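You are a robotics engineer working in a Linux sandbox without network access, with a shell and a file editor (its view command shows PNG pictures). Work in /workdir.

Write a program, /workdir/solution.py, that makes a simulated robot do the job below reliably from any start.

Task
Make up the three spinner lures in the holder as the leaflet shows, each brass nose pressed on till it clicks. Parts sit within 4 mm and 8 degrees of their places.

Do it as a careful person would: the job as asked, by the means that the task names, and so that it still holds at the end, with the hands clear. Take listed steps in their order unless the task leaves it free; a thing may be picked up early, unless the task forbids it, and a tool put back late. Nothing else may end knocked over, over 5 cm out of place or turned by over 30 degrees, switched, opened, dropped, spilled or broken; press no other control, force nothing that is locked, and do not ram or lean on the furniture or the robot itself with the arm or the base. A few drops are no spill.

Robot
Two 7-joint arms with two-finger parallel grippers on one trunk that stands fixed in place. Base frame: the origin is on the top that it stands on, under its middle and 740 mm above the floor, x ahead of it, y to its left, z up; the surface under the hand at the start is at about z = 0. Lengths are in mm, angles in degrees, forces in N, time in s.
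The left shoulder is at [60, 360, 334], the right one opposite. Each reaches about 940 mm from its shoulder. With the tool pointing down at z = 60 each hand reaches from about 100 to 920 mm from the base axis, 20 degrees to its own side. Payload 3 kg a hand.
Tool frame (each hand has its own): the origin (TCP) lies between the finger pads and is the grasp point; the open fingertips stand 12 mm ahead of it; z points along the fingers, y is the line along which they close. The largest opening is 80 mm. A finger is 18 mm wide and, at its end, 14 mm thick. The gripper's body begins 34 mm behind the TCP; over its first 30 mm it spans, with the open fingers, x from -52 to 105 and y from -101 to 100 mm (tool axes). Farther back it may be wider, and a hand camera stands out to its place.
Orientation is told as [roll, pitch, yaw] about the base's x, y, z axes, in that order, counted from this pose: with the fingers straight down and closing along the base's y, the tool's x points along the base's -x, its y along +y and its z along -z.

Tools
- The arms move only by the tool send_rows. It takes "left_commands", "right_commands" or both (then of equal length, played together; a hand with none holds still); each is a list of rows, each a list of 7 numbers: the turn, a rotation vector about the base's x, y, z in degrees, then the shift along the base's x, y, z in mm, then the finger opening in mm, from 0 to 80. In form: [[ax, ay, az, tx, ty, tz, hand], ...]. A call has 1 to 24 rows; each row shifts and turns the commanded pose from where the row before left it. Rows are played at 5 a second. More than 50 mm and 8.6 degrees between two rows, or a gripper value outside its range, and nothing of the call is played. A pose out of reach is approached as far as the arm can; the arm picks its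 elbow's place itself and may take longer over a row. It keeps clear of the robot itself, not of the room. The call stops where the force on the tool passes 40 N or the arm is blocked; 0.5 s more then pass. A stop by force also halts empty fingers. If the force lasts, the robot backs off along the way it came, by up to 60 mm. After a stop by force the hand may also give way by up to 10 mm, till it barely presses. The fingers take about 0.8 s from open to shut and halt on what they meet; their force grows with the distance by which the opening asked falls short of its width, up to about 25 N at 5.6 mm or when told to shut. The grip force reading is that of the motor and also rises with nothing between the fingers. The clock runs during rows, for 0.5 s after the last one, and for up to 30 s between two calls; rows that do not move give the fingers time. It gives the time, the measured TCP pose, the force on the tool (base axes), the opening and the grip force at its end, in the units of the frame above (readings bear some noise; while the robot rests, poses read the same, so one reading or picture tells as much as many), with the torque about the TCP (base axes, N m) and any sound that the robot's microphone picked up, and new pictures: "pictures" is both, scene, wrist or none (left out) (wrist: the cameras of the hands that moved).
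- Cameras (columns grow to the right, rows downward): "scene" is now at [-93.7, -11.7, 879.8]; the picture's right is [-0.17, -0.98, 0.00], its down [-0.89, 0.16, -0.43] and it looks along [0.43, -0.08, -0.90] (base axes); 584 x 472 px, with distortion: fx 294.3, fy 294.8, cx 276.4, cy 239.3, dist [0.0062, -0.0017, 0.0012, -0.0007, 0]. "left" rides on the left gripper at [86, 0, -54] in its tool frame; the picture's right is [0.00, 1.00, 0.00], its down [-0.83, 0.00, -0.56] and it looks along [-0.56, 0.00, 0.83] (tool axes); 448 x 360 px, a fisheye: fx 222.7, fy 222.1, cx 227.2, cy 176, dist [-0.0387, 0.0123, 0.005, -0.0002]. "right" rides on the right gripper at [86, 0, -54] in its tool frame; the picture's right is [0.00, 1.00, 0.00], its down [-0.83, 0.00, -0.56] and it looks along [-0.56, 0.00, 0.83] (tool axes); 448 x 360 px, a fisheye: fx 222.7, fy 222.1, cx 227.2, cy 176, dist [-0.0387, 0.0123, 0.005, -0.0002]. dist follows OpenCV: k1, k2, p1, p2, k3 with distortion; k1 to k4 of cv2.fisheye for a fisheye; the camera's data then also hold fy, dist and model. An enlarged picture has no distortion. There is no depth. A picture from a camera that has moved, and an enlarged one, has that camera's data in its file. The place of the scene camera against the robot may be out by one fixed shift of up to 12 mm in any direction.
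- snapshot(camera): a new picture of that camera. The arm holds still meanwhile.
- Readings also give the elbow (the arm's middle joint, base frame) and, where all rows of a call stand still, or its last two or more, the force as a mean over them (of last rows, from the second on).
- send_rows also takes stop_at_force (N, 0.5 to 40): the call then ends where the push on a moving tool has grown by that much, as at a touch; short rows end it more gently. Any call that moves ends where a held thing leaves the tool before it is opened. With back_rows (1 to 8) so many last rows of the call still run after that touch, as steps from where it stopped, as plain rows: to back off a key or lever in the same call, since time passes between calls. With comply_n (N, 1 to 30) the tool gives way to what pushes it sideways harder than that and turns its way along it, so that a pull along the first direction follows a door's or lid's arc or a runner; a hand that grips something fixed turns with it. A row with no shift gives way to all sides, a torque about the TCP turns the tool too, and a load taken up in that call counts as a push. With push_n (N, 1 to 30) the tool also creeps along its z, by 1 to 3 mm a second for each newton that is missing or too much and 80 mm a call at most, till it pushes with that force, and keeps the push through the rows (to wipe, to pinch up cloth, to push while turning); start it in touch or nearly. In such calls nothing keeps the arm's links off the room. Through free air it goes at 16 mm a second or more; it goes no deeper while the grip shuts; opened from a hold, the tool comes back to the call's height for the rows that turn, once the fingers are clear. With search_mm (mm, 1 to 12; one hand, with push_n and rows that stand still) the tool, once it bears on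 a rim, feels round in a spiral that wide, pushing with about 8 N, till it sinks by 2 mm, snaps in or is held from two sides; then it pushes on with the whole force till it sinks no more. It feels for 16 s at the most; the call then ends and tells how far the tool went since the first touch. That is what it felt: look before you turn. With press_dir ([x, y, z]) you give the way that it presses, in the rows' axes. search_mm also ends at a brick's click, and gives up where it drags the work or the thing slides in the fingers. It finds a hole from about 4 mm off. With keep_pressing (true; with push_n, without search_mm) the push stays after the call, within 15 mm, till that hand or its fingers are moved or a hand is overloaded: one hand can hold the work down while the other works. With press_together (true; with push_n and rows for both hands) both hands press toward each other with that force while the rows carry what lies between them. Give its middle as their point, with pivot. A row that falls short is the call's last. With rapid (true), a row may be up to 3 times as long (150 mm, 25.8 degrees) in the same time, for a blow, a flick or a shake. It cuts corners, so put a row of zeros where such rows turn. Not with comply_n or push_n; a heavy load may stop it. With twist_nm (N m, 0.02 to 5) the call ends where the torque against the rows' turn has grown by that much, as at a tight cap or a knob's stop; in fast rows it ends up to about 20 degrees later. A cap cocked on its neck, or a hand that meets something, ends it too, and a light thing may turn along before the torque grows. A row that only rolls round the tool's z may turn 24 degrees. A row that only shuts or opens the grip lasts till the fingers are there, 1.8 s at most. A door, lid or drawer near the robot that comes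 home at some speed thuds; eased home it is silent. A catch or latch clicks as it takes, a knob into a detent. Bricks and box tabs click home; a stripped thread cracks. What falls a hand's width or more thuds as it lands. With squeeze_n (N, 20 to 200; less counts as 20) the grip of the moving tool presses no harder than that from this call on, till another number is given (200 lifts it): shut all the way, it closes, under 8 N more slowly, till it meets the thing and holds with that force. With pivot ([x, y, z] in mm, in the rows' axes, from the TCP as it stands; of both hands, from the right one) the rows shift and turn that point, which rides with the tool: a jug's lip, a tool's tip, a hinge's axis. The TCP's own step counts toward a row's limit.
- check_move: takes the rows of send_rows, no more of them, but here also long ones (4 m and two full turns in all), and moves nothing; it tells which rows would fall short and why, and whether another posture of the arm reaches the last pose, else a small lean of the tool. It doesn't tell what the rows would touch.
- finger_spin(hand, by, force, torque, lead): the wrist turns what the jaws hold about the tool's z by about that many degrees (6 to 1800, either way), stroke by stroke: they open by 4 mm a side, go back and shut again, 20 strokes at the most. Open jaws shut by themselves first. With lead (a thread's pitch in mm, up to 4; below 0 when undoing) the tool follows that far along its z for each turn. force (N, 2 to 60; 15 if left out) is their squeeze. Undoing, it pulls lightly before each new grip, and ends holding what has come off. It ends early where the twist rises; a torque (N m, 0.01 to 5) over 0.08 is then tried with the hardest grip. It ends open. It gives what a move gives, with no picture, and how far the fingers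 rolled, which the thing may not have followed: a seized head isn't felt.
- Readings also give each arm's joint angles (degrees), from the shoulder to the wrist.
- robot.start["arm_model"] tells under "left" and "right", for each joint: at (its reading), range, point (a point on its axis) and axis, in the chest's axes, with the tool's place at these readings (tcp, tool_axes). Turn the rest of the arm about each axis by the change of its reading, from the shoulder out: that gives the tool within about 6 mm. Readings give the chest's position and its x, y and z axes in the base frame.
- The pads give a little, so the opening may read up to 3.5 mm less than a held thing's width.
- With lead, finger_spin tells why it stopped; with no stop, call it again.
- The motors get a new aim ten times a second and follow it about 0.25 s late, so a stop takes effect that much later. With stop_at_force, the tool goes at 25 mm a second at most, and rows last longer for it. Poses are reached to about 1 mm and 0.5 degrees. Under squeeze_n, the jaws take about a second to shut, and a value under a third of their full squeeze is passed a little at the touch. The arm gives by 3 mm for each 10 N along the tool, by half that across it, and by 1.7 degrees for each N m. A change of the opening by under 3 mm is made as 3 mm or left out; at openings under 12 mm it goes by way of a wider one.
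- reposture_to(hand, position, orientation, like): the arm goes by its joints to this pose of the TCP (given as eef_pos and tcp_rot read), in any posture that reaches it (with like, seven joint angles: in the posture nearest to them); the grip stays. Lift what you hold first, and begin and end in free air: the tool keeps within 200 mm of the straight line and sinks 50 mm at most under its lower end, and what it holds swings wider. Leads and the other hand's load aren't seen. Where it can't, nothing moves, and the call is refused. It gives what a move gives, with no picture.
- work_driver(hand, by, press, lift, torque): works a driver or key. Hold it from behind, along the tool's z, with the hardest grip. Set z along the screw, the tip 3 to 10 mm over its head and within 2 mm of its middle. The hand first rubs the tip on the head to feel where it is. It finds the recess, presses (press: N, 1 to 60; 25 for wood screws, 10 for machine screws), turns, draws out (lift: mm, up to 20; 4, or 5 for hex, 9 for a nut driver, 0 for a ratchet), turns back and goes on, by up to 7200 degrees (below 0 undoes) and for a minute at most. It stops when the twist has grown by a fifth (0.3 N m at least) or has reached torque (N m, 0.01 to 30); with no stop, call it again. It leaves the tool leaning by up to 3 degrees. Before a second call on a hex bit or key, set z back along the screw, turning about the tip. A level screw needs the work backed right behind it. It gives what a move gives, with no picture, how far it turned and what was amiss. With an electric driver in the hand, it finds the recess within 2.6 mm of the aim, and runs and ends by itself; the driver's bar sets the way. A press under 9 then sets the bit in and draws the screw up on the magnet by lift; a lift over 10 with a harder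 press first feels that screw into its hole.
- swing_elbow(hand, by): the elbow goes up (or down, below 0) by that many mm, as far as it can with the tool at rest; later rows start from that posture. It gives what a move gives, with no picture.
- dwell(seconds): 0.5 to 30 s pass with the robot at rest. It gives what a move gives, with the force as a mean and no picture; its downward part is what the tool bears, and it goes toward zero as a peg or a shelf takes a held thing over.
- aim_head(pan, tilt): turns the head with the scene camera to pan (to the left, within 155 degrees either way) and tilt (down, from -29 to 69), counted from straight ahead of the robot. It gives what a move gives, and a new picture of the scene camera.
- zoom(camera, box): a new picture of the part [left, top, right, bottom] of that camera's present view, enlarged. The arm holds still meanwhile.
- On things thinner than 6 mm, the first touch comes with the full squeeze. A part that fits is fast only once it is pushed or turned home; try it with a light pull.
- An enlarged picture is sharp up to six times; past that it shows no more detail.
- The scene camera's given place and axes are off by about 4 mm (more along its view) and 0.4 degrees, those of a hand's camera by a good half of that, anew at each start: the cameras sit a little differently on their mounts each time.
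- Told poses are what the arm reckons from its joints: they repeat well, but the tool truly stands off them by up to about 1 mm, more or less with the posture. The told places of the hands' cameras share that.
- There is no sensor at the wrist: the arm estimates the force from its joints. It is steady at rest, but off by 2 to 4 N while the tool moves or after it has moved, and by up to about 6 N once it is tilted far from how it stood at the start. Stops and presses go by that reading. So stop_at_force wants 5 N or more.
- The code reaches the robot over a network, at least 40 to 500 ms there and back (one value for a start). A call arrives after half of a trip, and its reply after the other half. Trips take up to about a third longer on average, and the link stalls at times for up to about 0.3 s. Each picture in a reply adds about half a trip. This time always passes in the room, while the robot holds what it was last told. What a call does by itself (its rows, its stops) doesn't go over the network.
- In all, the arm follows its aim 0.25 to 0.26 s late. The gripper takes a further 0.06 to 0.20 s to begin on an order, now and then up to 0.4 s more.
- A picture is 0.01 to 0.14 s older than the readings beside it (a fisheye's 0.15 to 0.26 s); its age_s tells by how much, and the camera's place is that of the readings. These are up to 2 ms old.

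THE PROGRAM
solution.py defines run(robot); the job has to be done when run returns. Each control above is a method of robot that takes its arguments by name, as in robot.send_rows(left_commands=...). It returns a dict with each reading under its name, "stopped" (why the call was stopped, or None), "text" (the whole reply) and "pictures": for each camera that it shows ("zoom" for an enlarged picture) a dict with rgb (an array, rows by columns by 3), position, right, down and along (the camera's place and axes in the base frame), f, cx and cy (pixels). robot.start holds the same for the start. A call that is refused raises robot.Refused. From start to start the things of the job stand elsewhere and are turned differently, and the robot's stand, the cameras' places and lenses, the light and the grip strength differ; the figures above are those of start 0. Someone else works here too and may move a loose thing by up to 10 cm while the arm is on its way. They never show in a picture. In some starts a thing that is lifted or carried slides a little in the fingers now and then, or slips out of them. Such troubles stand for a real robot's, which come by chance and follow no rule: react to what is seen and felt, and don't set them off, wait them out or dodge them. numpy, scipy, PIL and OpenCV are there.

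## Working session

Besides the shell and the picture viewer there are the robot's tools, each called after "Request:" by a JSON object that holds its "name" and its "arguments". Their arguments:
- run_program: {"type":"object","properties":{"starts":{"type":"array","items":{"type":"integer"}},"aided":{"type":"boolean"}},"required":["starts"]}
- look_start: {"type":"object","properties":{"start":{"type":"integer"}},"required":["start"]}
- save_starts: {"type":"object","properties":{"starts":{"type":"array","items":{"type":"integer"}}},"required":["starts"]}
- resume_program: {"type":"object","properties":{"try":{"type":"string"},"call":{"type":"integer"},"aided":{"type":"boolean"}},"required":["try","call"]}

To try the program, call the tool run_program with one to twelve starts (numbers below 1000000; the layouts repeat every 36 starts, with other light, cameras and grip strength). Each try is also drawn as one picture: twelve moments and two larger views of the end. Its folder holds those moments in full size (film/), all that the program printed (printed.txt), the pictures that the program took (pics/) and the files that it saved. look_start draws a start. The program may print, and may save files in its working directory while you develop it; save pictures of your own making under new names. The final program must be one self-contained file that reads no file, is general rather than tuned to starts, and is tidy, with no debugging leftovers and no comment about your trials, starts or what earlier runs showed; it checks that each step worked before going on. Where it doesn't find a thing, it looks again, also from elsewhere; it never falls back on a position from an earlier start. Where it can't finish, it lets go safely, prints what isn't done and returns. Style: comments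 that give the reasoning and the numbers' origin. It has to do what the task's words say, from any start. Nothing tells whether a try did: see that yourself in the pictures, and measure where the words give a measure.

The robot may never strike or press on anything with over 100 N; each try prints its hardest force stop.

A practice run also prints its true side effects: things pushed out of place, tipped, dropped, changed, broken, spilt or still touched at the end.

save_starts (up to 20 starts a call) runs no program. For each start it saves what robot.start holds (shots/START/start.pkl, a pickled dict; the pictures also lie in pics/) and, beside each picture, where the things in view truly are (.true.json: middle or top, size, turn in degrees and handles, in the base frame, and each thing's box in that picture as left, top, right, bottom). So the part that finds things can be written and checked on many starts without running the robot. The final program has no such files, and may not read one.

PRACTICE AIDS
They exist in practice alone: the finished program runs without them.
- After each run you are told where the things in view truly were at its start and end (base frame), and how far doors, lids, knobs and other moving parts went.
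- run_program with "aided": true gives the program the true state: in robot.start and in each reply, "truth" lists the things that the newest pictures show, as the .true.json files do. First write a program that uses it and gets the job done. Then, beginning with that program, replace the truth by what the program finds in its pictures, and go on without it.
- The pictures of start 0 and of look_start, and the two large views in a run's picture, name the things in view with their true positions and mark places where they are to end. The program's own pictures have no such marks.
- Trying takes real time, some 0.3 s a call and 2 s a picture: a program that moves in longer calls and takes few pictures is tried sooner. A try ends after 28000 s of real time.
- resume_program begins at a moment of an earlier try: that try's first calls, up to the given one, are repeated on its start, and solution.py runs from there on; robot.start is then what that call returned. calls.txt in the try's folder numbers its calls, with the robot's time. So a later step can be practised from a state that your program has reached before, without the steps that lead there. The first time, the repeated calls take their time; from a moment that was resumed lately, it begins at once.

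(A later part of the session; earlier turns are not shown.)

```bash
cd /workdir && cat src/j_plan.py
```

```text
# ---------------------------------------------------------------------------------------------
# Planning grips
# ---------------------------------------------------------------------------------------------

YAWS = np.arange(0, 360, 15.0)
LIFT = 40.0   # a grip is come down on from this high: enough to draw a body from the rack
HOVER = 12.0  # a part's height over the wire or the hole while both are measured
FACET = 5.2   # a nose rolls by this much at a time, and drops back from less
AGAIN = 100   # the cost of having to handle a part once more

# Pads that reach over a part's core meet its sides at less than 25 degrees, and do not squirt it out.
CORES = {BODY: lathed((58, 0), (78, 0)), NOSE: lathed((2, 2.6), (12, 2.6)), PROPELLER: lathed((1, 2.2), (9, 2.2)),
         BIG_BEAD: lathed((2.5, 3.2), (11.5, 3.2)), SMALL_BEAD: lathed((1.7, 2.6), (9.3, 2.6))}


@dataclass(eq=False)
class Grip:
    held: Fit     # the part in the tool frame
    tilt: float
    opening: float
    width: float  # of the part between the pads
    cost: float
    pose: Pose = None  # in which the part is taken

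    @property
    def load(self):
        return [np.c_[self.held.points, np.full(len(self.held.points), 2.0)]]

    def tool_pose(self, part):
        axes = part.axes @ self.held.axes.T
        return part.place - axes @ self.held.place, axes

    def taking(self, part):
        return self.opening, *self.tool_pose(part), LIFT, self.cost

    @cached_property
    def likeness(self):
        """Equal for grips that hold the part alike, whichever side they come from."""
        held = self.held
        spin = np.abs(held.axes[1, :2]) * (held.shape in (PROPELLER, NOSE))
        return self.opening, *np.round(np.r_[held.place / 20, held.axes[:, 2], spin], 1)


def finger_reach(tilt):
    """Height of the TCP at which the fingers' lowest corner is 1.5 above the ground."""
    return 1.5 + 12 * np.cos(np.radians(tilt)) + 9 * abs(np.sin(np.radians(tilt)))


def stands(part):
    return part.tilt < (20 if part.shape is BODY else 1)


def ready(part):
    """Whether a part can be threaded from where it is. A body is long enough to be turned up in the air."""
    return stands(part) or part.shape is BODY


def holds(part, rough):
    """Ways to take a part: (point between the pads, yaw of the hand, width, cost).

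    For threading it is held by its sides alone. If `rough`, any pinch will do that shifts it.
    """
    def closing(point, direction, width, cost):
        return [(point, yaw_of(direction) + side, width, cost) for side in (90, -90)]

    shape, bore = part.shape, part.axes[:, 2]
    if not (rough or ready(part)):
        return []
    if shape is PROPELLER:
        # By the hub's sides, its ends or the blades' tips, whichever lie about level.
        ways = [way for k, width, cost in ((1, 10.8, 0), (2, 10, 15), (0, 42.6, 35))[:3 if rough else 1]
                if abs(part.axes[2, k]) < 0.6 for way in closing(part.middle, part.axes[:, k], width, cost)]
    else:
        # A lying nose is taken near its shoulder, so that its foot stands out beyond the fingers.
        height, width = {BODY: (68, 2.1), NOSE: (7 if stands(part) else 11.5, 12.7), BIG_BEAD: (7, 15.6), SMALL_BEAD: (5.5, 12.8)}[shape]
        point, length = part.place + height * bore, shape.points[:, 2].max()
        if part.tilt < 1:
            return [(point, yaw, width, 0) for yaw in YAWS]
        ways = closing(point, np.cross(UP, bore), width, 0)
        if rough and shape is not BODY and abs(bore[2]) < 0.45:
            ways += closing(part.place + length / 2 * bore, bore, length, 15)
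    if rough and shape is not BODY:
        # Taken askew, a part turns square to the pads or stays caught between its corners.
        for yaw in yaw_of(part.axes[:, 0] if shape is PROPELLER else bore) + YAWS:
            width = 2 * np.abs((part.points - part.middle) @ heading(yaw + 90)).max()
            ways.append((part.middle, yaw, width, 50 + 0.6 * width))
    return ways


def grips(part, rough, tilts=None, play=6, shift=0, rise=0, only=None):
    """The grips on a part for threading it or, if `rough`, for shifting it.

    `play` is left beside the part; the fingers are moved by `shift` along their pads and up by
    `rise`. `only` picks some out by their numbers.
    """
    ground, found = max(part.points[:, 2].min(), 0), []
    if tilts is None:
        tilts = (-30, -24, -12, 0, 12, 24, 36, 45, 50) if rough else (-24, -12, 0, 12, 24) if stands(part) else (45, 50)
    ways = list(itertools.product(holds(part, rough), tilts))
    for (point, yaw, width, cost), tilt in ways if only is None else [ways[k] for k in only]:
        z = max(point[2], ground + finger_reach(tilt))
        # The pads' lowest corner is to stay under a part that lies low.
        back = max(12 * np.sin(np.radians(tilt)) - 9 * np.cos(np.radians(tilt)), 0) * (z > point[2])
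        held = part.seen_from(at_height(point, z + rise) + (back + shift) * heading(yaw), tool_axes(yaw, tilt))
        # How far the pads, 18 wide and ending 12 ahead of the TCP, reach over the part's core.
        x, _, z = (held.place + CORES[part.shape] @ held.axes.T).T
        depth = np.minimum(9 - np.abs(x), 12 - z).max()
        cost += 0.3 * abs(tilt) + 3 * (6 - play) + 1.5 * abs(shift) + 2 * rise + 8 * max(4 - depth, 0)
        found.append(Grip(held, tilt, max(width + 2 * play, 13), width, cost if depth > 0.9 else np.inf))
    return found


def rated(arm, obstacles, moves):
    """A Pose for each (opening, place, axes, rise, extra cost). Equal poses are rated once."""
    if not moves:
        return []
    openings, places, axes, rises, extras = map(np.array, zip(*moves))
    keys = np.round(np.c_[openings, places, 30 * axes.reshape(-1, 9), rises] + 0.123)
    _, first, same = np.unique(keys, axis=0, return_index=True, return_inverse=True)
    poses = arm.rate(obstacles, places[first], axes[first], openings[first], rises[first])
    return [replace(poses[k], place=place, axes=own_axes, cost=poses[k].cost + extra)
            for k, place, own_axes, extra in zip(same.ravel(), places, axes, extras)]


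def takings(arm, part, obstacles, rough, tilts=None):
    """The grips that the arm can take on the part where it is, best first."""
    # Where the usual grip is tight, narrower and shifted ones are tried; for shifting a part also
    # shallow ones that pass over the holder's lugs or its bolts.
    variants = [(6, 0, 0), (3, 0, 0), (3, 4, 0), (3, -4, 0)]
    variants += [(2, shift, rise) for rise in (0, 3.8, 6.3) for shift in (0, 3.5, -3.5, 7, -7)] if rough else []
    found, tight = [], range(len(grips(part, rough, tilts)))
    for variant in variants:
        options = [(k, grip) for k, grip in zip(tight, grips(part, rough, tilts, *variant, only=tight)) if np.isfinite(grip.cost)]
        poses = rated(arm, obstacles, [grip.taking(part) for _, grip in options])
        found += [replace(grip, pose=pose) for (_, grip), pose in zip(options, poses) if np.isfinite(pose.cost)]
        tight = sorted(set(tight) - {k for (k, _), pose in zip(options, poses) if pose.room >= 4})
    if found:
        # Nothing else may lie between the fingers.
        shut = hand_balls(*map(np.array, zip(*((grip.pose.place, grip.pose.axes, min(grip.width, 11)) for grip in found))))
        found = itertools.compress(found, clearance(obstacles, *shut) > 0)
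    return sorted(found, key=lambda grip: grip.pose.price)


def distinct(grips):
    """Of grips that hold the part alike, only the first."""
    return list({grip.likeness: grip for grip in list(grips)[::-1]}.values())


def threadings(arm, grips, lure, holder, obstacles):
    """The ways to let go of the part on the lure, as pairs of a grip and a pose."""
    chosen, moves = [], []
    for grip in distinct(grips):
        shape, seat = grip.held.shape, SEAT[grip.held.shape]
        entry = HOLDER_TOP if shape is BODY else WIRE_TIP
        # The leaflet draws blades and eyes in line with the holder.
        for yaw in yaw_of(holder.axes[:, 0]) + np.array([0, 180]) if shape in (PROPELLER, NOSE) else YAWS:
            place, axes = grip.tool_pose(Fit(shape, at_height(lure.hole, seat), turn(yaw * UP)))
            # Beads and propellers slide down by themselves. The palm is 34 behind the TCP and has
            # to stay above the wire's tip.
            least = max(WIRE_TIP - 28 - place[2], 1)
            for drop in [0] if shape in (BODY, NOSE) else [least, least + 10]:
                chosen.append(grip)
                moves.append((grip.opening, place + drop * UP, axes, entry + HOVER - seat - drop, drop))
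    return [(grip, pose) for grip, pose in zip(chosen, rated(arm, obstacles, moves)) if np.isfinite(pose.cost)]


def landed(part, ground=0):
    """How a part comes to rest when let go. A body tips at 9 degrees, the others past 33."""
    if part.shape not in (NOSE, BODY) and part.tilt > 90:
        part = part.turned(180 * part.axes[:, 0])
    pitch = 0 if part.tilt < (3 if part.shape is BODY else 23) else 90
    part = part.turned((part.tilt - pitch) * unit(np.cross(part.axes[:, 2], UP)))
    return replace(part, place=part.place + (ground - part.points[:, 2].min()) * UP)


def set_downs(grip):
    """Tilts at which the part can be put down: (tilt, the TCP's place from the spot at yaw 0, cost)."""
    held = grip.held
    bore = held.axes[:, 2] * (1 if held.shape in (NOSE, BODY) else -np.sign(held.axes[2, 2]))
    upright, options = np.degrees(np.arctan2(bore[0], -bore[2])), []
    # Past -30 the camera would meet the bench, past 50 the back of the hand.
    standing = {round(np.clip(upright, *span)) for span in ((-50 if held.shape is BODY else -30, 50), (-24, 45), (-12, 24))}
    # What cannot be stood up is laid down much as it lay.
    lying = {grip.tilt, grip.tilt - np.clip(grip.tilt, -24, 24)}
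    for tilt in standing | lying:
        carried = held.carried(np.zeros(3), tool_axes(0, tilt))
        resting = 0.3 - carried.points[:, 2].min()
        drop = max(finger_reach(tilt) - resting, 0)
        if stands(landed(carried)):
            options.append((tilt, at_height(-carried.middle, resting + drop), 1.2 * abs(tilt - upright) + 3 * drop))
        elif tilt in lying:
            options.append((tilt, at_height(-carried.middle, resting + drop), AGAIN + 3 * drop))
    return options


def least_set_down(grip):
    return min(cost for _, _, cost in set_downs(grip))


def roominess(obstacles, places):
    """For each place on the bench or a board: 1 if a hand can take a part there from any side, 0 in an obstacle."""
    def wanted(obstacle):
        # Tall things are in the way of the palm and the camera, low ones of the fingers alone.
        rise = obstacle.top - places[:, 2]
        return np.select([rise > 33, rise > 8, rise > 1], [145, 60, 35], np.nan)

    return np.fmin.reduce([np.ones(len(places))] + [beside(obstacle, places) / wanted(obstacle) for obstacle in obstacles])


@dataclass(eq=False)
class Shove:
    """A part that leaves no room for a grip is pushed out sideways, or rolled out from above."""
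    pose: Pose          # in which the stroke begins
    stroke: np.ndarray  # of the hand
    shift: np.ndarray   # of the part
    from_above: bool = False


def slides_freely(part, obstacles, path):
    """How far along a row of shifts a part gets. It may slide along what it touches, but not into it."""
    free = np.ones(len(path), bool)
    for thing in obstacles:
        points = part.points[(part.points[:, 2] < thing.top - 1) & (part.points[:, 2] > thing.bottom - 20)]
        if len(points) and beside(thing, part.middle) < 120:
            gaps = beside(thing, points + path[:, None]).min(axis=1)
            free &= np.minimum.accumulate(gaps) >= min(gaps[0] - 1, 1)
    return free


def escapes(part, obstacles, obstacles_then, toward):
    """For each way that a part is free to slide: the shift that gains it the most room, and its cost."""
    ground, lengths = part.points[:, 2].min(), np.arange(0, 91, 6.0)
    for yaw in YAWS:
        shifts = np.outer(lengths, heading(yaw))
        costs = 120 * (1 - roominess(obstacles_then, at_height(part.middle, ground) + shifts))
        costs += 0.3 * lengths - 0.3 * shifts @ unit(at_height(toward - part.middle, 0))
        costs[(lengths < 24) | ~slides_freely(part, obstacles, shifts)] = np.inf
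        if np.isfinite(costs.min()):
            yield shifts[costs.argmin()], costs.min()


def shoves(arm, part, obstacles, obstacles_then, paddle=None):
    """The arm's ways to push a part to where there will be more room, with their prices.

    It pushes with the side of its shut fingertips or, to reach in under something, with a body
    that it holds nearly level in the grip `paddle`.
    """
    pusher = box_skin((-9, 9), (-14, 14), (0, 12), 3, 0)[:, :3]
    if paddle:
        pusher = paddle.held.place + lathed(*((z, 6.9) for z in range(0, 40, 4))) @ paddle.held.axes.T
    ground, moves, shifts = max(part.points[:, 2].min(), 0), [], []
    for (shift, cost), side, tilt in itertools.product(escapes(part, obstacles, obstacles_then, arm.hub), (90, -90),
                                                       (36, 45, 50) if paddle else (-24, 0, 24, 45)):
        way, axes = unit(shift), tool_axes(yaw_of(shift) + side, tilt)
        across, points = np.cross(UP, way), pusher @ axes.T
        lowest = points[:, 2].min()
        edge = points[points[:, 2] < lowest + 7] @ across
        # A part soon slides off an edge that slopes.
        slope = 3 * (90 + paddle.tilt - tilt) if paddle else 0.5 * abs(tilt)
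        # The pusher passes 2 above the ground, and meets the part with its middle if there is room.
        meeting = at_height(part.middle, ground + 2 - lowest) + way * (((part.points - part.middle) @ way).min() - (points @ way).max())
        for share in (0, -0.35, 0.35, -0.6, 0.6, -0.8, 0.8):
            place = meeting - across * (edge.max() + edge.min() + share * np.ptp(edge)) / 2
            moves.append((0, place, axes, LIFT, cost + 60 * share ** 2 + slope))
            shifts.append(shift)
    low = [thing for thing in obstacles if thing.bottom < ground + 30]
    strokes = []
    for pose, shift in sorted(zip(rated(arm, obstacles, moves), shifts), key=lambda pair: pair[0].price)[:150]:
        # Only the ends of the stroke have to be free from above.
        for run_up in (5, 25, 50) if np.isfinite(pose.cost) else ():
            places = np.linspace(pose.place - run_up * unit(shift), pose.place + shift, 12)
            points = places[:, None] + pusher @ pose.axes.T
            if min(clearance(low, points, 0).min(), clearance(obstacles, points[[0, -1]], 0).min() - 2) > 1:
                strokes.append((pose, shift, places))
                break
    stages = rated(arm, obstacles, [(0, place, pose.axes, LIFT, 0) for pose, _, places in strokes for place in places])
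    return [(pose.price + 0.5 * max(stage.price for stage in stages[12 * k:12 * k + 12]), Shove(stages[12 * k], places[-1] - places[0], shift))
            for k, (pose, shift, places) in enumerate(strokes)]


def rolls(arm, part, obstacles):
    """The arm's ways to roll a lying part away from a wall under its shut fingertips, with their prices."""
    if part.shape in (BODY, PROPELLER) or part.tilt < 45:
        return []
    bore = part.axes[:, 2]
    crown = at_height(part.place + 6.5 * bore, part.points[:, 2].max())
    walls = [thing for thing in obstacles if thing.top > crown[2] - 3 > thing.bottom]
    moves, shifts = [], []
    for way in unit(np.cross(UP, bore)) * [[1], [-1]]:
        path = np.outer(np.arange(0, 3.1 * FACET, FACET / 4), way)
        path = path[slides_freely(part, obstacles, path)][::4]
        gains = np.min([beside(wall, part.middle + path) for wall in walls], axis=0)
        # The fingertips' end measures 18 by 28. The part falls behind under it by as much as it moves.
        for (side, half), aside in itertools.product(((0, 9), (90, 14), (180, 9), (270, 14)), (0, -5, 5)):
            for behind in np.arange(4.5, 2 * half - 3):
                last = min(int((behind + 1) / FACET), len(path) - 1)
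                if gains[last] > gains[0] + 2:
                    moves.append((0, crown + (half - behind) * way + aside * bore + 11 * UP, tool_axes(yaw_of(way) + side),
                                  LIFT, 35 + 80 / (gains[last] - gains[0]) + abs(aside)))
                    shifts.append(path[last])
    plans = sorted(zip(rated(arm, obstacles, moves), shifts), key=lambda plan: plan[0].price)[:40]
    ends = rated(arm, obstacles, [(0, pose.place + 2 * shift, pose.axes, LIFT, 0) for pose, shift in plans])
    return [(pose.price, Shove(pose, 2 * shift, shift, from_above=True)) for (pose, shift), end in zip(plans, ends) if np.isfinite(end.cost)]


def best(plans):
    """The cheapest of pairs of a price and a plan."""
    return min([(np.inf, None), *plans], key=lambda plan: plan[0])
```

```bash
cd /workdir && sed -n 1,260p src/k_job.py
```

```text
# ---------------------------------------------------------------------------------------------
# The job
# ---------------------------------------------------------------------------------------------

ATTEMPTS = 14  # for each part; shifting it counts as one

# Where to feel for the way in. A bore or a hole takes what is within 1 to 1.3 mm of its middle;
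# pictures are least sure along the line of sight, which is the first coordinate here.
PECKS = [radius * heading(yaw) for radius, yaws in ((0, (0, 0)), (1.6, (0, 180, 60, 240, 120, 300)), (3.2, (0, 180))) for yaw in yaws]


class Job:
    def __init__(self, robot):
        self.scout = Scout(robot)
        self.bench = self.scout.bench
        self.grip = None  # while a part is held

    @property
    def arm(self):
        return self.scout.active

    # Choosing

    def obstacles_later(self, arm, part, but=None):
        """What will stand round a part when its turn comes, `but` for one lure."""
        scout, holder = self.scout, self.bench.holder
        things = scout.obstacles(arm, [part, *(other for other in scout.parts if other.shape is BODY), *scout.placed()])
        for lure in scout.lures:
            if lure is not but:
                things.append(post(lure.hole, 8, SEAT[NOSE] + 27 if part.shape is NOSE else WIRE_TIP))
                if SEAT[part.shape] >= SEAT[PROPELLER]:
                    things += footprints(lure.parts.get(PROPELLER, Fit(PROPELLER, at_height(lure.hole, SEAT[PROPELLER]), holder.axes)))
        return things

    def way_to_shift(self, part, arms, later=False):
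        """The price and the best Grip or Shove for getting a part somewhere else, now or `later`."""
        then = {arm: self.obstacles_later(arm, part) for arm in arms}
        obstacles = then if later else {arm: self.scout.obstacles(arm, [part]) for arm in arms}
        found = sorted((grip for arm in arms for grip in takings(arm, part, obstacles[arm], rough=True)),
                       key=lambda grip: grip.pose.price)
        plans = [(grip.pose.price + least_set_down(grip), grip) for grip in distinct(found)]
        # A shove is less sure than a fair grip, and stands nothing up.
        extra = 30 + AGAIN * (not stands(part))
        if best(plans)[0] > extra + 40 and not (part.shape is BODY and stands(part)):
            plans += [(price + extra, shove) for arm in arms
                      for price, shove in shoves(arm, part, obstacles[arm], then[arm]) + rolls(arm, part, obstacles[arm])]
        return best(plans)

    def way_to_thread(self, part, lure, arms, tilts=None):
        """The price and the best Grip that takes a part straight to the lure."""
        return best((grip.pose.price + pose.price, grip) for arm in arms for grip, pose in threadings(
            arm, takings(arm, part, self.scout.obstacles(arm, [part]), False, tilts),
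            lure, self.bench.holder, self.scout.obstacles(arm, lure.parts.values())))

    def choose(self, part, lure, arms, reluctance):
        """A Grip or Shove for the part, or None; and whether that takes it straight to the lure."""
        price, grip = self.way_to_thread(part, lure, arms)
        if price > reluctance:
            shifting_price, plan = self.way_to_shift(part, arms)
            if shifting_price + reluctance < price:
                return plan, False
        return grip, True

    def spots(self, part, next_arm):
        """Places on the bench and the boards to put a part on for `next_arm`, the best first."""
        spots = self.bench.spot(*np.meshgrid(np.arange(-60, 320, 15.0), np.arange(60, 760, 15.0))).reshape(-1, 3)
        for board in self.bench.boards:
            spots[beside(self.bench.outline(board), spots) < -25, 2] = BOARD_TOP
        things = self.obstacles_later(self.arm, part) + self.scout.obstacles(self.arm)
        if part.shape is BODY:
            # It is as much in the way of the other parts as they would be in its way, were they as tall.
            things += [post(other.middle, 0, WIRE_TIP) for other in self.scout.parts]
        room = roominess(things, spots)
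        # The poorer the grip, the shorter the way had better be.
        cost = 100 * (1 - room) + (0.02 + 0.004 * max(self.grip.cost - 30, 0)) * level_distance(spots.T, self.arm.place)
        # An arm can turn and tilt its hand most freely at 350 to 530 from its base.
        for arm, weight in ((self.arm, 0.1), (next_arm, 0.25)):
            cost += weight * np.maximum(np.abs(level_distance(spots.T, arm.base) - 440) - 90, 0)
        chosen = []
        for index in np.argsort(cost):
            if len(chosen) < 6 and room[index] > 0.3 and all(level_distance(spots[index], spot) > 45 for spot in chosen):
                chosen.append(spots[index])
        return chosen

    def next_steps(self, arm, part):
        """The grips that would get a part further, each at the cost of all that follows from it."""
        if not ready(part):
            options = [replace(grip, cost=grip.cost + least_set_down(grip)) for grip in grips(part, rough=True) if grip.cost < AGAIN]
            return sorted(options, key=lambda grip: grip.cost)[:24]
        lure = self.lure_for(part)
        options, costs = [grip for grip in grips(part, rough=False) if grip.cost < AGAIN], {}
        for grip, pose in threadings(arm, options, lure, self.bench.holder, self.obstacles_later(arm, part, but=lure)):
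            costs[grip.likeness] = min(costs.get(grip.likeness, np.inf), pose.price)
        return [replace(grip, cost=grip.cost + costs[grip.likeness]) for grip in options if grip.likeness in costs]

    def lure_for(self, part):
        lures = self.scout.lacking(part.shape) or self.scout.lures
        return min(lures, key=lambda lure: part.mismatch[PALETTE[part.shape][lure.mark]])

    def settings(self, spot, next_arm, steps):
        """Poses for putting the held part down on a spot, at a cost that includes the next step.

        `steps` keeps the grips for that step from one spot to the next.
        """
        arm, grip, found = self.arm, self.grip, []
        for tilt, offset, cost in set_downs(grip):
            moves = [(grip.opening, spot + turn(yaw * UP) @ offset, tool_axes(yaw, tilt), LIFT, cost) for yaw in YAWS]
            poses = [pose for pose in rated(arm, self.scout.obstacles(arm), moves) if np.isfinite(pose.cost)]
            landings = [landed(grip.held.carried(pose.place, pose.axes), spot[2]) for pose in poses]
            if poses:
                if tilt not in steps:
                    steps[tilt] = self.next_steps(next_arm, landings[0])
                moves = [step.taking(landing) for landing in landings for step in steps[tilt]]
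                costs = [pose.price for pose in rated(next_arm, self.obstacles_later(next_arm, grip.held), moves)]
                onward = np.reshape(costs, (len(poses), -1)).min(axis=1, initial=3 * AGAIN)
                found += [replace(pose, cost=pose.cost + more) for pose, more in zip(poses, onward)]
        return found

    # Handling

    def check_hold(self, square=True):
        """The opening tells whether the part is still there, and whether it is still `square` to the pads."""
        name, width = self.grip.held.shape.name, self.grip.width
        if self.arm.gap < 0.6:
            raise Slipped(f"the {name} is not in the fingers")
        if square and abs(self.arm.gap - width) > 2.5:
            raise Setback(f"the {name} has turned in the fingers")

    def come_down(self, pose):
        """Lower the hand into a pose, unless it meets something."""
        arm = pose.arm
        if not (arm.move(pose.place + 8 * UP, pose.axes, step=5, touch=8) and arm.move(pose.place, step=2, touch=7)):
            pose.shun()
            raise Setback(f"the {arm.side} hand met something on its way down")
        arm.trim(pose.place)

    def pick(self, part, grip):
        arm, pose = grip.pose.arm, grip.pose
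        self.scout.go([pose])
        arm.set_fingers(grip.opening)
        self.come_down(pose)
        arm.set_fingers(0)
        if not 0.6 < arm.gap < grip.opening - 2:
            pose.shun()
            arm.set_fingers(grip.opening)
            raise Setback(f"the fingers missed the {part.shape.name}")
        # Closing centres the part between the pads.
        held = part.seen_from(arm.place, arm.axes)
        self.grip = replace(grip, held=replace(held, place=held.place + [0, grip.held.middle[1] - held.middle[1], 0]))
        self.scout.parts.remove(part)
        try:
            free = arm.move(pose.place + LIFT * UP, step=5, touch=15)
            self.check_hold(square=False)
            if free and part.shape is BODY:
                # One that has slid down the fingers would drag the rack along.
                free = self.look_in_hand() and np.linalg.norm(self.grip.held.place - held.place) < 12
            if not free:
                arm.move(pose.place, step=2, touch=5.5)
                self.let_go(pose.place[2] + LIFT)
                self.scout.parts.append(part)
                raise Setback(f"the {part.shape.name} has not come up with the hand")
        except Setback:
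            pose.shun()
            raise

    def let_go(self, z):
        """Open the fingers and rise to z. Returns where the part was left."""
        arm, grip, self.grip = self.arm, self.grip, None
        part = grip.held.carried(arm.place, arm.axes)
        arm.set_fingers(grip.opening)
        arm.move(at_height(arm.aim, z), step=10)
        return part

    def put_down(self):
        """Put the held part where it can best be taken from again, standing if it can, or else back."""
        scout, arm, grip = self.scout, self.arm, self.grip
        self.check_hold(square=False)
        for lure in scout.lures:
            lure.doubtful = False
        back = replace(grip.pose, cost=10 * AGAIN)
        steps = {next_arm: {} for next_arm in (scout.arms[0], arm)}
        spots = [(rank, spot, next_arm) for next_arm in steps for rank, spot in enumerate(self.spots(grip.held, next_arm))]
        poses = [back]
        for rank, spot, next_arm in sorted(spots, key=lambda entry: entry[0]):
            if min(pose.price for pose in poses) > least_set_down(grip) + 60 + 10 * rank:
                poses += self.settings(spot, next_arm, steps[next_arm])
        pose = scout.go(poses, grip.load)
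        self.check_hold(square=False)
        if arm.move(pose.place + 12 * UP, pose.axes, step=5, touch=8):
            arm.move(pose.place, step=1.5, touch=5.5)
        part = self.let_go(pose.place[2] + LIFT)
        if pose.cost > 3 * AGAIN:
            # This leads nowhere, so the next try is to go differently.
            pose.shun()
            grip.pose.shun()
        scout.parts.append(part if pose is back else landed(part, self.bench.ground(part.middle)))

    def shove(self, part, shove):
        scout, arm, pose = self.scout, shove.pose.arm, shove.pose
        scout.go([pose], self.grip.load if self.grip else ())
        arm.set_fingers(0)
        if shove.from_above:
            self.come_down(replace(pose, place=pose.place + 4 * UP))
            if not arm.move(pose.place - 2.5 * UP, step=1, touch=5.5):
                arm.move(arm.aim - 1.7 * UP, loaded=True)  # some 5 N, by the give of the arm
            through = arm.move(arm.aim + shove.stroke, step=3, touch=12, loaded=True)
        else:
            self.come_down(pose)
            pose.shun()  # should the part stay where it is, the next try is to go differently
            through = arm.move(arm.aim + shove.stroke, step=4, touch=8)
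            arm.move(arm.aim - 3 * unit(shove.stroke) if through else pose.place, step=5)
        arm.move(arm.aim + LIFT * UP, step=5)
        scout.parts.remove(part)
        scout.parts.append(replace(part, place=part.place + through * shove.shift))

    def look_in_hand(self):
        """Measure how the part sits in the fingers now. False if the picture does not tell."""
        arm, held = self.arm, self.grip.held
        expected = held.carried(arm.place, arm.axes)
        pictures = [arm.look(expected.middle + 10 * UP * (held.shape is BODY), 45 if held.shape is BODY else 28)]

        def hidden(points, _):
            local = (points - arm.place) @ arm.axes
            return (np.abs(local[:, 1]) > arm.gap / 2 - 0.5) & (local[:, 2] < 14)

        # One view tells little along its line of sight; a part is likelier to have slid down than aside.
        frame = np.c_[np.cross(arm.axes[:, 1], UP), arm.axes[:, 1], UP]
        slides = np.arange(-34 if held.shape is BODY else -12, 6, 0.5)
        shifts = np.array(list(itertools.product([0], (-1, -0.5, 0, 0.5, 1), slides))) @ frame.T
        sway, pivot = (0.7, arm.place) if held.shape is BODY else (4, expected.middle)
        turns = [2.5 * sway * k * frame[:, 1] for k in (0, -1, 1, -2, 2, -3, 3, -4, 4)]
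        turns += [spin * UP for spin in (-8, 8, -16, 16, -24, 24) if held.shape in (PROPELLER, NOSE)]
        fits = []
        for vector in turns:
            guess = scan([expected.seen_from(pivot, np.eye(3)).carried(pivot, turn(vector))], pictures, shifts, 0.5, hidden)[0]
            fits.append(refine(guess, pictures, (0.4, 1.5, 3), (0.7, sway, 3), frame, hidden=hidden))
        # Nor does it tell much of a swing between the pads, so a turn counts only if it fits clearly better.
        fit = max(fits, key=lambda fit: fit.share + (0.2 if held.shape is BODY else 0.08) * (fit is fits[0]))
        if fit.share > SURE:
            self.grip.held = fit.seen_from(arm.place, arm.axes)
        return fit.share > SURE

    def find_entry(self, lure):
        """Measure the tip of the lure's wire or, while it has none, the middle of its hole."""
        if not lure.parts:
            hole = find_hole(lure.hole, self.arm.look_twice(lure.hole, 30, 20))
            return hole.place if hole else lure.hole
        # The more the camera is raised, the more the fingers stand between it and the tip.
        body, aside = lure.parts[BODY], 25 * max(self.arm.axes[2, 0], 0)
        bare = max([HOLDER_TOP + 10] + [fit.points[:, 2].max() + 1 for fit in lure.parts.values() if fit is not body])
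        pictures = self.arm.look_twice(at_height(body.place, (bare + WIRE_TIP) / 2), (WIRE_TIP - bare) / 2 + 15, 20, aside)
        body = find_standing([replace(body, place=at_height(body.place, SEAT[BODY]))], pictures, lambda points, _: points[:, 2] < bare, 5)
        return body and body.place + 90 * body.axes[:, 2]

    def thread(self, lure):
        """Bring the held part onto the lure's wire, or a body into its hole, and let go."""
        scout, arm, grip = self.scout, self.arm, self.grip
        shape = grip.held.shape
        self.check_hold()
        plans = threadings(arm, [grip], lure, self.bench.holder, scout.obstacles(arm, lure.parts.values()))
```

```bash
cd /workdir && sed -n 260,499p src/k_job.py
```

```text
        plans = threadings(arm, [grip], lure, self.bench.holder, scout.obstacles(arm, lure.parts.values()))
        pose = scout.go([pose for _, pose in plans], grip.load)
        hover = pose.place + pose.rise * UP
        release = grip.held.carried(pose.place, pose.axes)
        self.check_hold()
        lure.doubtful = True
        arm.heard.clear()
        for peck in PECKS:
            # A miss may push the wire aside or the part up, so both are measured each time.
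            entry = self.find_entry(lure)
            arm.move(hover, pose.axes)
            self.check_hold()
            # The fingers hide much of a small part, but a body that is not made out has swung aside.
            swung = not self.look_in_hand() and shape is BODY
            part = grip.held.carried(arm.place, arm.axes)
            if entry is None or swung or part.tilt > 12:
                pose.shun()
                raise Setback("the wire is not to be seen" if entry is None else f"the {shape.name} has turned in the fingers")
            askew = np.linalg.norm(turn_between(part.axes, release.axes)) > 3
            axes = release.axes @ grip.held.axes.T if askew else pose.axes
            mouth = axes @ grip.held.place
            above = entry + turn((yaw_of(axes[:, 1]) - 90) * UP) @ peck + 3.5 * UP - mouth
            arm.move(above, axes, step=5)
            arm.trim(above)
            self.check_hold()
            if arm.move(arm.aim - 10 * UP, step=1, touch=5.5):
                break
            arm.move(at_height(arm.aim, above[2] + HOVER), pose.axes, step=5)
        else:
            pose.shun()
            raise Setback(f"the {shape.name} does not go on")
        arm.move(at_height(arm.aim, release.place[2] - mouth[2]), step=1 if shape is NOSE else 2, touch=7)
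        if shape is NOSE:
            self.press(lure)
        self.check_seat(lure, self.let_go(max(hover[2], WIRE_TIP + 22) + 13 * (shape is NOSE)), close=True)
        lure.doubtful = False

    def press(self, lure):
        """Push down on the nose, a millimetre at a time, until it clicks.

        The arm gives by 0.3 mm for each newton, so ten steps come to about 30 N. The nose itself
        has 1.2 mm to go: more means that it slides in the fingers.
        """
        arm, start = self.arm, self.arm.place[2]
        for _ in range(10):
            if any("snap" in sound or "click" in sound for sound in arm.heard) or start - arm.place[2] > 3:
                break
            arm.move(arm.aim - UP, loaded=True)
        lure.clicked = any("snap" in sound or "click" in sound for sound in arm.heard)
        arm.move(at_height(arm.aim, arm.place[2]), loaded=True)

    def press_with_fingertips(self, lure):
        """Press on the eye of a nose that the grip alone did not get home."""
        nose = lure.parts[NOSE]
        axes = [tool_axes(yaw) for yaw in YAWS]
        place = nose.place + (27 + 12) * UP
        pose = self.scout.go([pose for arm in self.scout.arms for pose in
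                              arm.rate(self.scout.obstacles(arm, lure.parts.values()), [place] * len(axes), axes, 0, 15)])
        arm = pose.arm
        arm.set_fingers(0)
        arm.trim(place + 15 * UP)
        arm.heard.clear()
        if not arm.move(arm.aim - 20 * UP, step=1, touch=5.5):
            self.press(lure)
        arm.move(place + 20 * UP, step=10)
        arm.set_fingers(20)
        self.check_seat(lure, nose)

    def check_seat(self, lure, part, close=False):
        """See that the part sits on the lure: from where the hand is, if `close`, then from elsewhere."""
        shape, known = part.shape, part.shape in lure.parts
        guess = Fit(shape, at_height(lure.hole, SEAT[shape]), turn(yaw_of(part.axes[:, 0]) * UP))
        guesses = [guess.turned(yaw * UP) for yaw in (range(0, 180, 10) if shape is PROPELLER else [0])]
        hidden = covered_by([self.bench.outline(self.bench.holder)], guess.place)
        middle, reach = (guess.place + 50 * UP, 50) if shape is BODY else (guess.middle, 34)
        lure.parts.setdefault(shape, guess)
        try:
            for here in (close, False):
                pictures = self.arm.look_twice(middle, reach, 20) if here else self.scout.glance(middle, reach, lure.parts[shape])[0]
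                fit = find_standing(guesses, pictures, hidden, 4 + SEAT[shape] / 8, range(-4, 14), 1 if shape is BODY else 4)
                if fit:
                    break
        finally:
            if not known:
                del lure.parts[shape]
        if not fit:
            raise Setback(f"the {shape.name} is not to be seen on the {MARKS[lure.mark]} lure")
        lure.parts[shape] = fit
        if abs(fit.place[2] - SEAT[shape]) > 3.5:
            lure.trouble = f"its {shape.name} sits {fit.place[2] - SEAT[shape]:+.0f} mm off its height"

    # The steps

    def carry_out(self, part, plan):
        if isinstance(plan, Shove):
            self.shove(part, plan)
        else:
            self.pick(part, plan)
            self.put_down()

    def shift(self, part, plan):
        """Get a part out of the way."""
        print(f"moving the {part.colour} {part.shape.name} to where there is more room")
        part = self.scout.remeasure(part, plan.pose)
        _, plan = self.way_to_shift(part, [plan.pose.arm])
        if plan is None:
            raise Setback(f"no room to take the {part.shape.name}")
        self.carry_out(part, plan)
        self.scout.remeasure(self.scout.parts[-1])

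    def sweep_out(self, part):
        """Sweep a part out from where the fingers do not reach, with a body on its way to the holder."""
        scout, plans = self.scout, []
        bodies = [body for body in scout.parts if body.shape is BODY and stands(body)]
        # Taken with the camera low, a body lies flat once the hand is tilted the other way.
        for arm, tilt in itertools.product(scout.arms, (-45, -39, -33, -24)) if bodies else ():
            (price, grip), body = min(((self.way_to_thread(body, self.lure_for(body), [arm], [tilt]), body) for body in bodies),
                                      key=lambda option: option[0][0])
            if grip:
                more, shove = best(shoves(arm, part, scout.obstacles(arm, [part]), self.obstacles_later(arm, part), grip))
                plans.append((0.5 * price + more, (body, grip, shove)))
        _, plan = best(plans)
        if plan is None:
            raise Hopeless(f"the {part.colour} {part.shape.name} is out of the hands' reach")
        print(f"sweeping the {part.colour} {part.shape.name} out into the open")
        body, grip, shove = plan
        body = scout.remeasure(body, grip.pose)
        _, grip = self.way_to_thread(body, self.lure_for(body), [grip.pose.arm], [grip.tilt])
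        if grip:
            self.pick(body, grip)
            self.shove(part, shove)
            self.thread(self.lure_for(body))
            scout.remeasure(scout.parts[-1])

    def prepare(self):
        """Move the parts that the wires would make hard to get at, then those at the foot of the mast."""
        scout, left = self.scout, []
        for _ in range(2 * ATTEMPTS):
            if scout.clues:
                self.attempt(scout.search, scout.missing)
            parts = [part for part in scout.parts if part.shape is not BODY and part not in left]
            by_holder = [part for part in parts if beside(self.bench.outline(self.bench.holder), part.middle) < 110]
            by_mast = [part for part in parts if np.hypot(*part.middle[:2]) < 140]
            if not by_holder + by_mast:
                return
            part = (by_holder + by_mast)[0]
            later = self.way_to_shift(part, scout.arms, later=True)[0] if by_holder else np.inf
            now, plan = self.way_to_shift(part, scout.arms) if later > 45 else (np.inf, None)
            if not by_holder and now > 2.5 * AGAIN and not isinstance(self.attempt(self.sweep_out, part), Hopeless):
                continue
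            # What is awkward in any case is better done while there is room to try again.
            if now + (15 if later < 70 + AGAIN * (not stands(part)) else -15) < later:
                self.attempt(self.shift, part, plan)
            else:
                left.append(part)

    def make_room(self, part):
        for other in sorted(self.scout.parts, key=lambda other: level_distance(other.middle, part.middle)):
            if other is not part and level_distance(other.middle, part.middle) < 110:
                _, plan = self.way_to_shift(other, self.scout.arms)
                if plan:
                    return self.shift(other, plan)
        self.scout.parts.sort(key=lambda other: other is not part)  # any other of its kind is to be tried first
        raise Hopeless(f"no room to take the {part.colour} {part.shape.name}")

    def advance(self, shape, lure, attempt):
        """Do the next thing toward getting such a part onto the lure."""
        scout = self.scout
        if shape in lure.parts:
            return self.press_with_fingertips(lure)
        if lure.doubtful:
            # A part that left the fingers over the lure may have found its own way.
            lure.doubtful = False
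            return self.check_seat(lure, Fit(shape, lure.hole, self.bench.holder.axes))
        part, reluctance = scout.find(shape, lure), 70 + 25 * attempt
        plan, _ = self.choose(part, lure, scout.arms, reluctance)
        if plan is None:
            return self.make_room(part)
        part = scout.remeasure(part, plan.pose)
        if part not in scout.choices(shape, lure):
            return
        plan, direct = self.choose(part, lure, [plan.pose.arm], reluctance)
        if plan and direct:
            self.pick(part, plan)
            self.thread(lure)
        elif plan:
            self.carry_out(part, plan)

    def attempt(self, action, *arguments):
        """Run a step with an empty hand. After a setback, get the hand clear and return the setback."""
        try:
            if self.grip:
                self.put_down()
            action(*arguments)
        except Setback as setback:
            print(setback)
            if isinstance(setback, Slipped):
                self.grip = None
                self.scout.clues.append(self.arm.place)
            if self.arm and self.arm.place[2] < 135:
                with suppress(Setback):
                    self.arm.move(self.arm.place + LIFT * UP, self.arm.axes, step=10)
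            return setback

    def do(self):
        scout = self.scout
        for step in (scout.set_up, scout.take_stock, scout.correct_head):
            if all(self.attempt(step) for _ in range(3)) and not scout.lures:
                return
        self.attempt(scout.search, scout.missing)
        self.prepare()
        for (shape, _, colours), lure in itertools.product(LEAFLET, scout.lures):
            setbacks = []
            for attempt in itertools.count():
                if lure.trouble or shape in lure.parts and (lure.clicked or shape is not NOSE):
                    break
                if attempt == ATTEMPTS or sum(isinstance(setback, Hopeless) for setback in setbacks) == 2:
                    lure.trouble = str(setbacks[-1]) if setbacks else f"its {shape.name} could not be fitted"
                else:
                    setbacks += filter(None, [self.attempt(self.advance, shape, lure, attempt)])
            if not lure.trouble:
                print(f"{MARKS[lure.mark]} lure: {colours[lure.mark]} {shape.name} in place")

    def finish(self):
        """Leave the hands empty and out of the way."""
        if all(self.attempt(self.scout.park) for _ in range(3)) and self.grip:
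            # There is no way to a better place, so the part is set down on what lies below it.
            with suppress(Setback):
                self.arm.move(at_height(self.arm.place, 0), self.arm.axes, step=2, touch=6)
                self.let_go(200)


def run(robot):
    job = Job(robot)
    job.do()
    job.finish()
    for lure in job.scout.lures:
        print(f"The {MARKS[lure.mark]} lure is " + (f"not done: {lure.trouble}." if lure.trouble else "done."))
    if not job.scout.lures:
        print("No lure is done: the holder could not be measured.")
```

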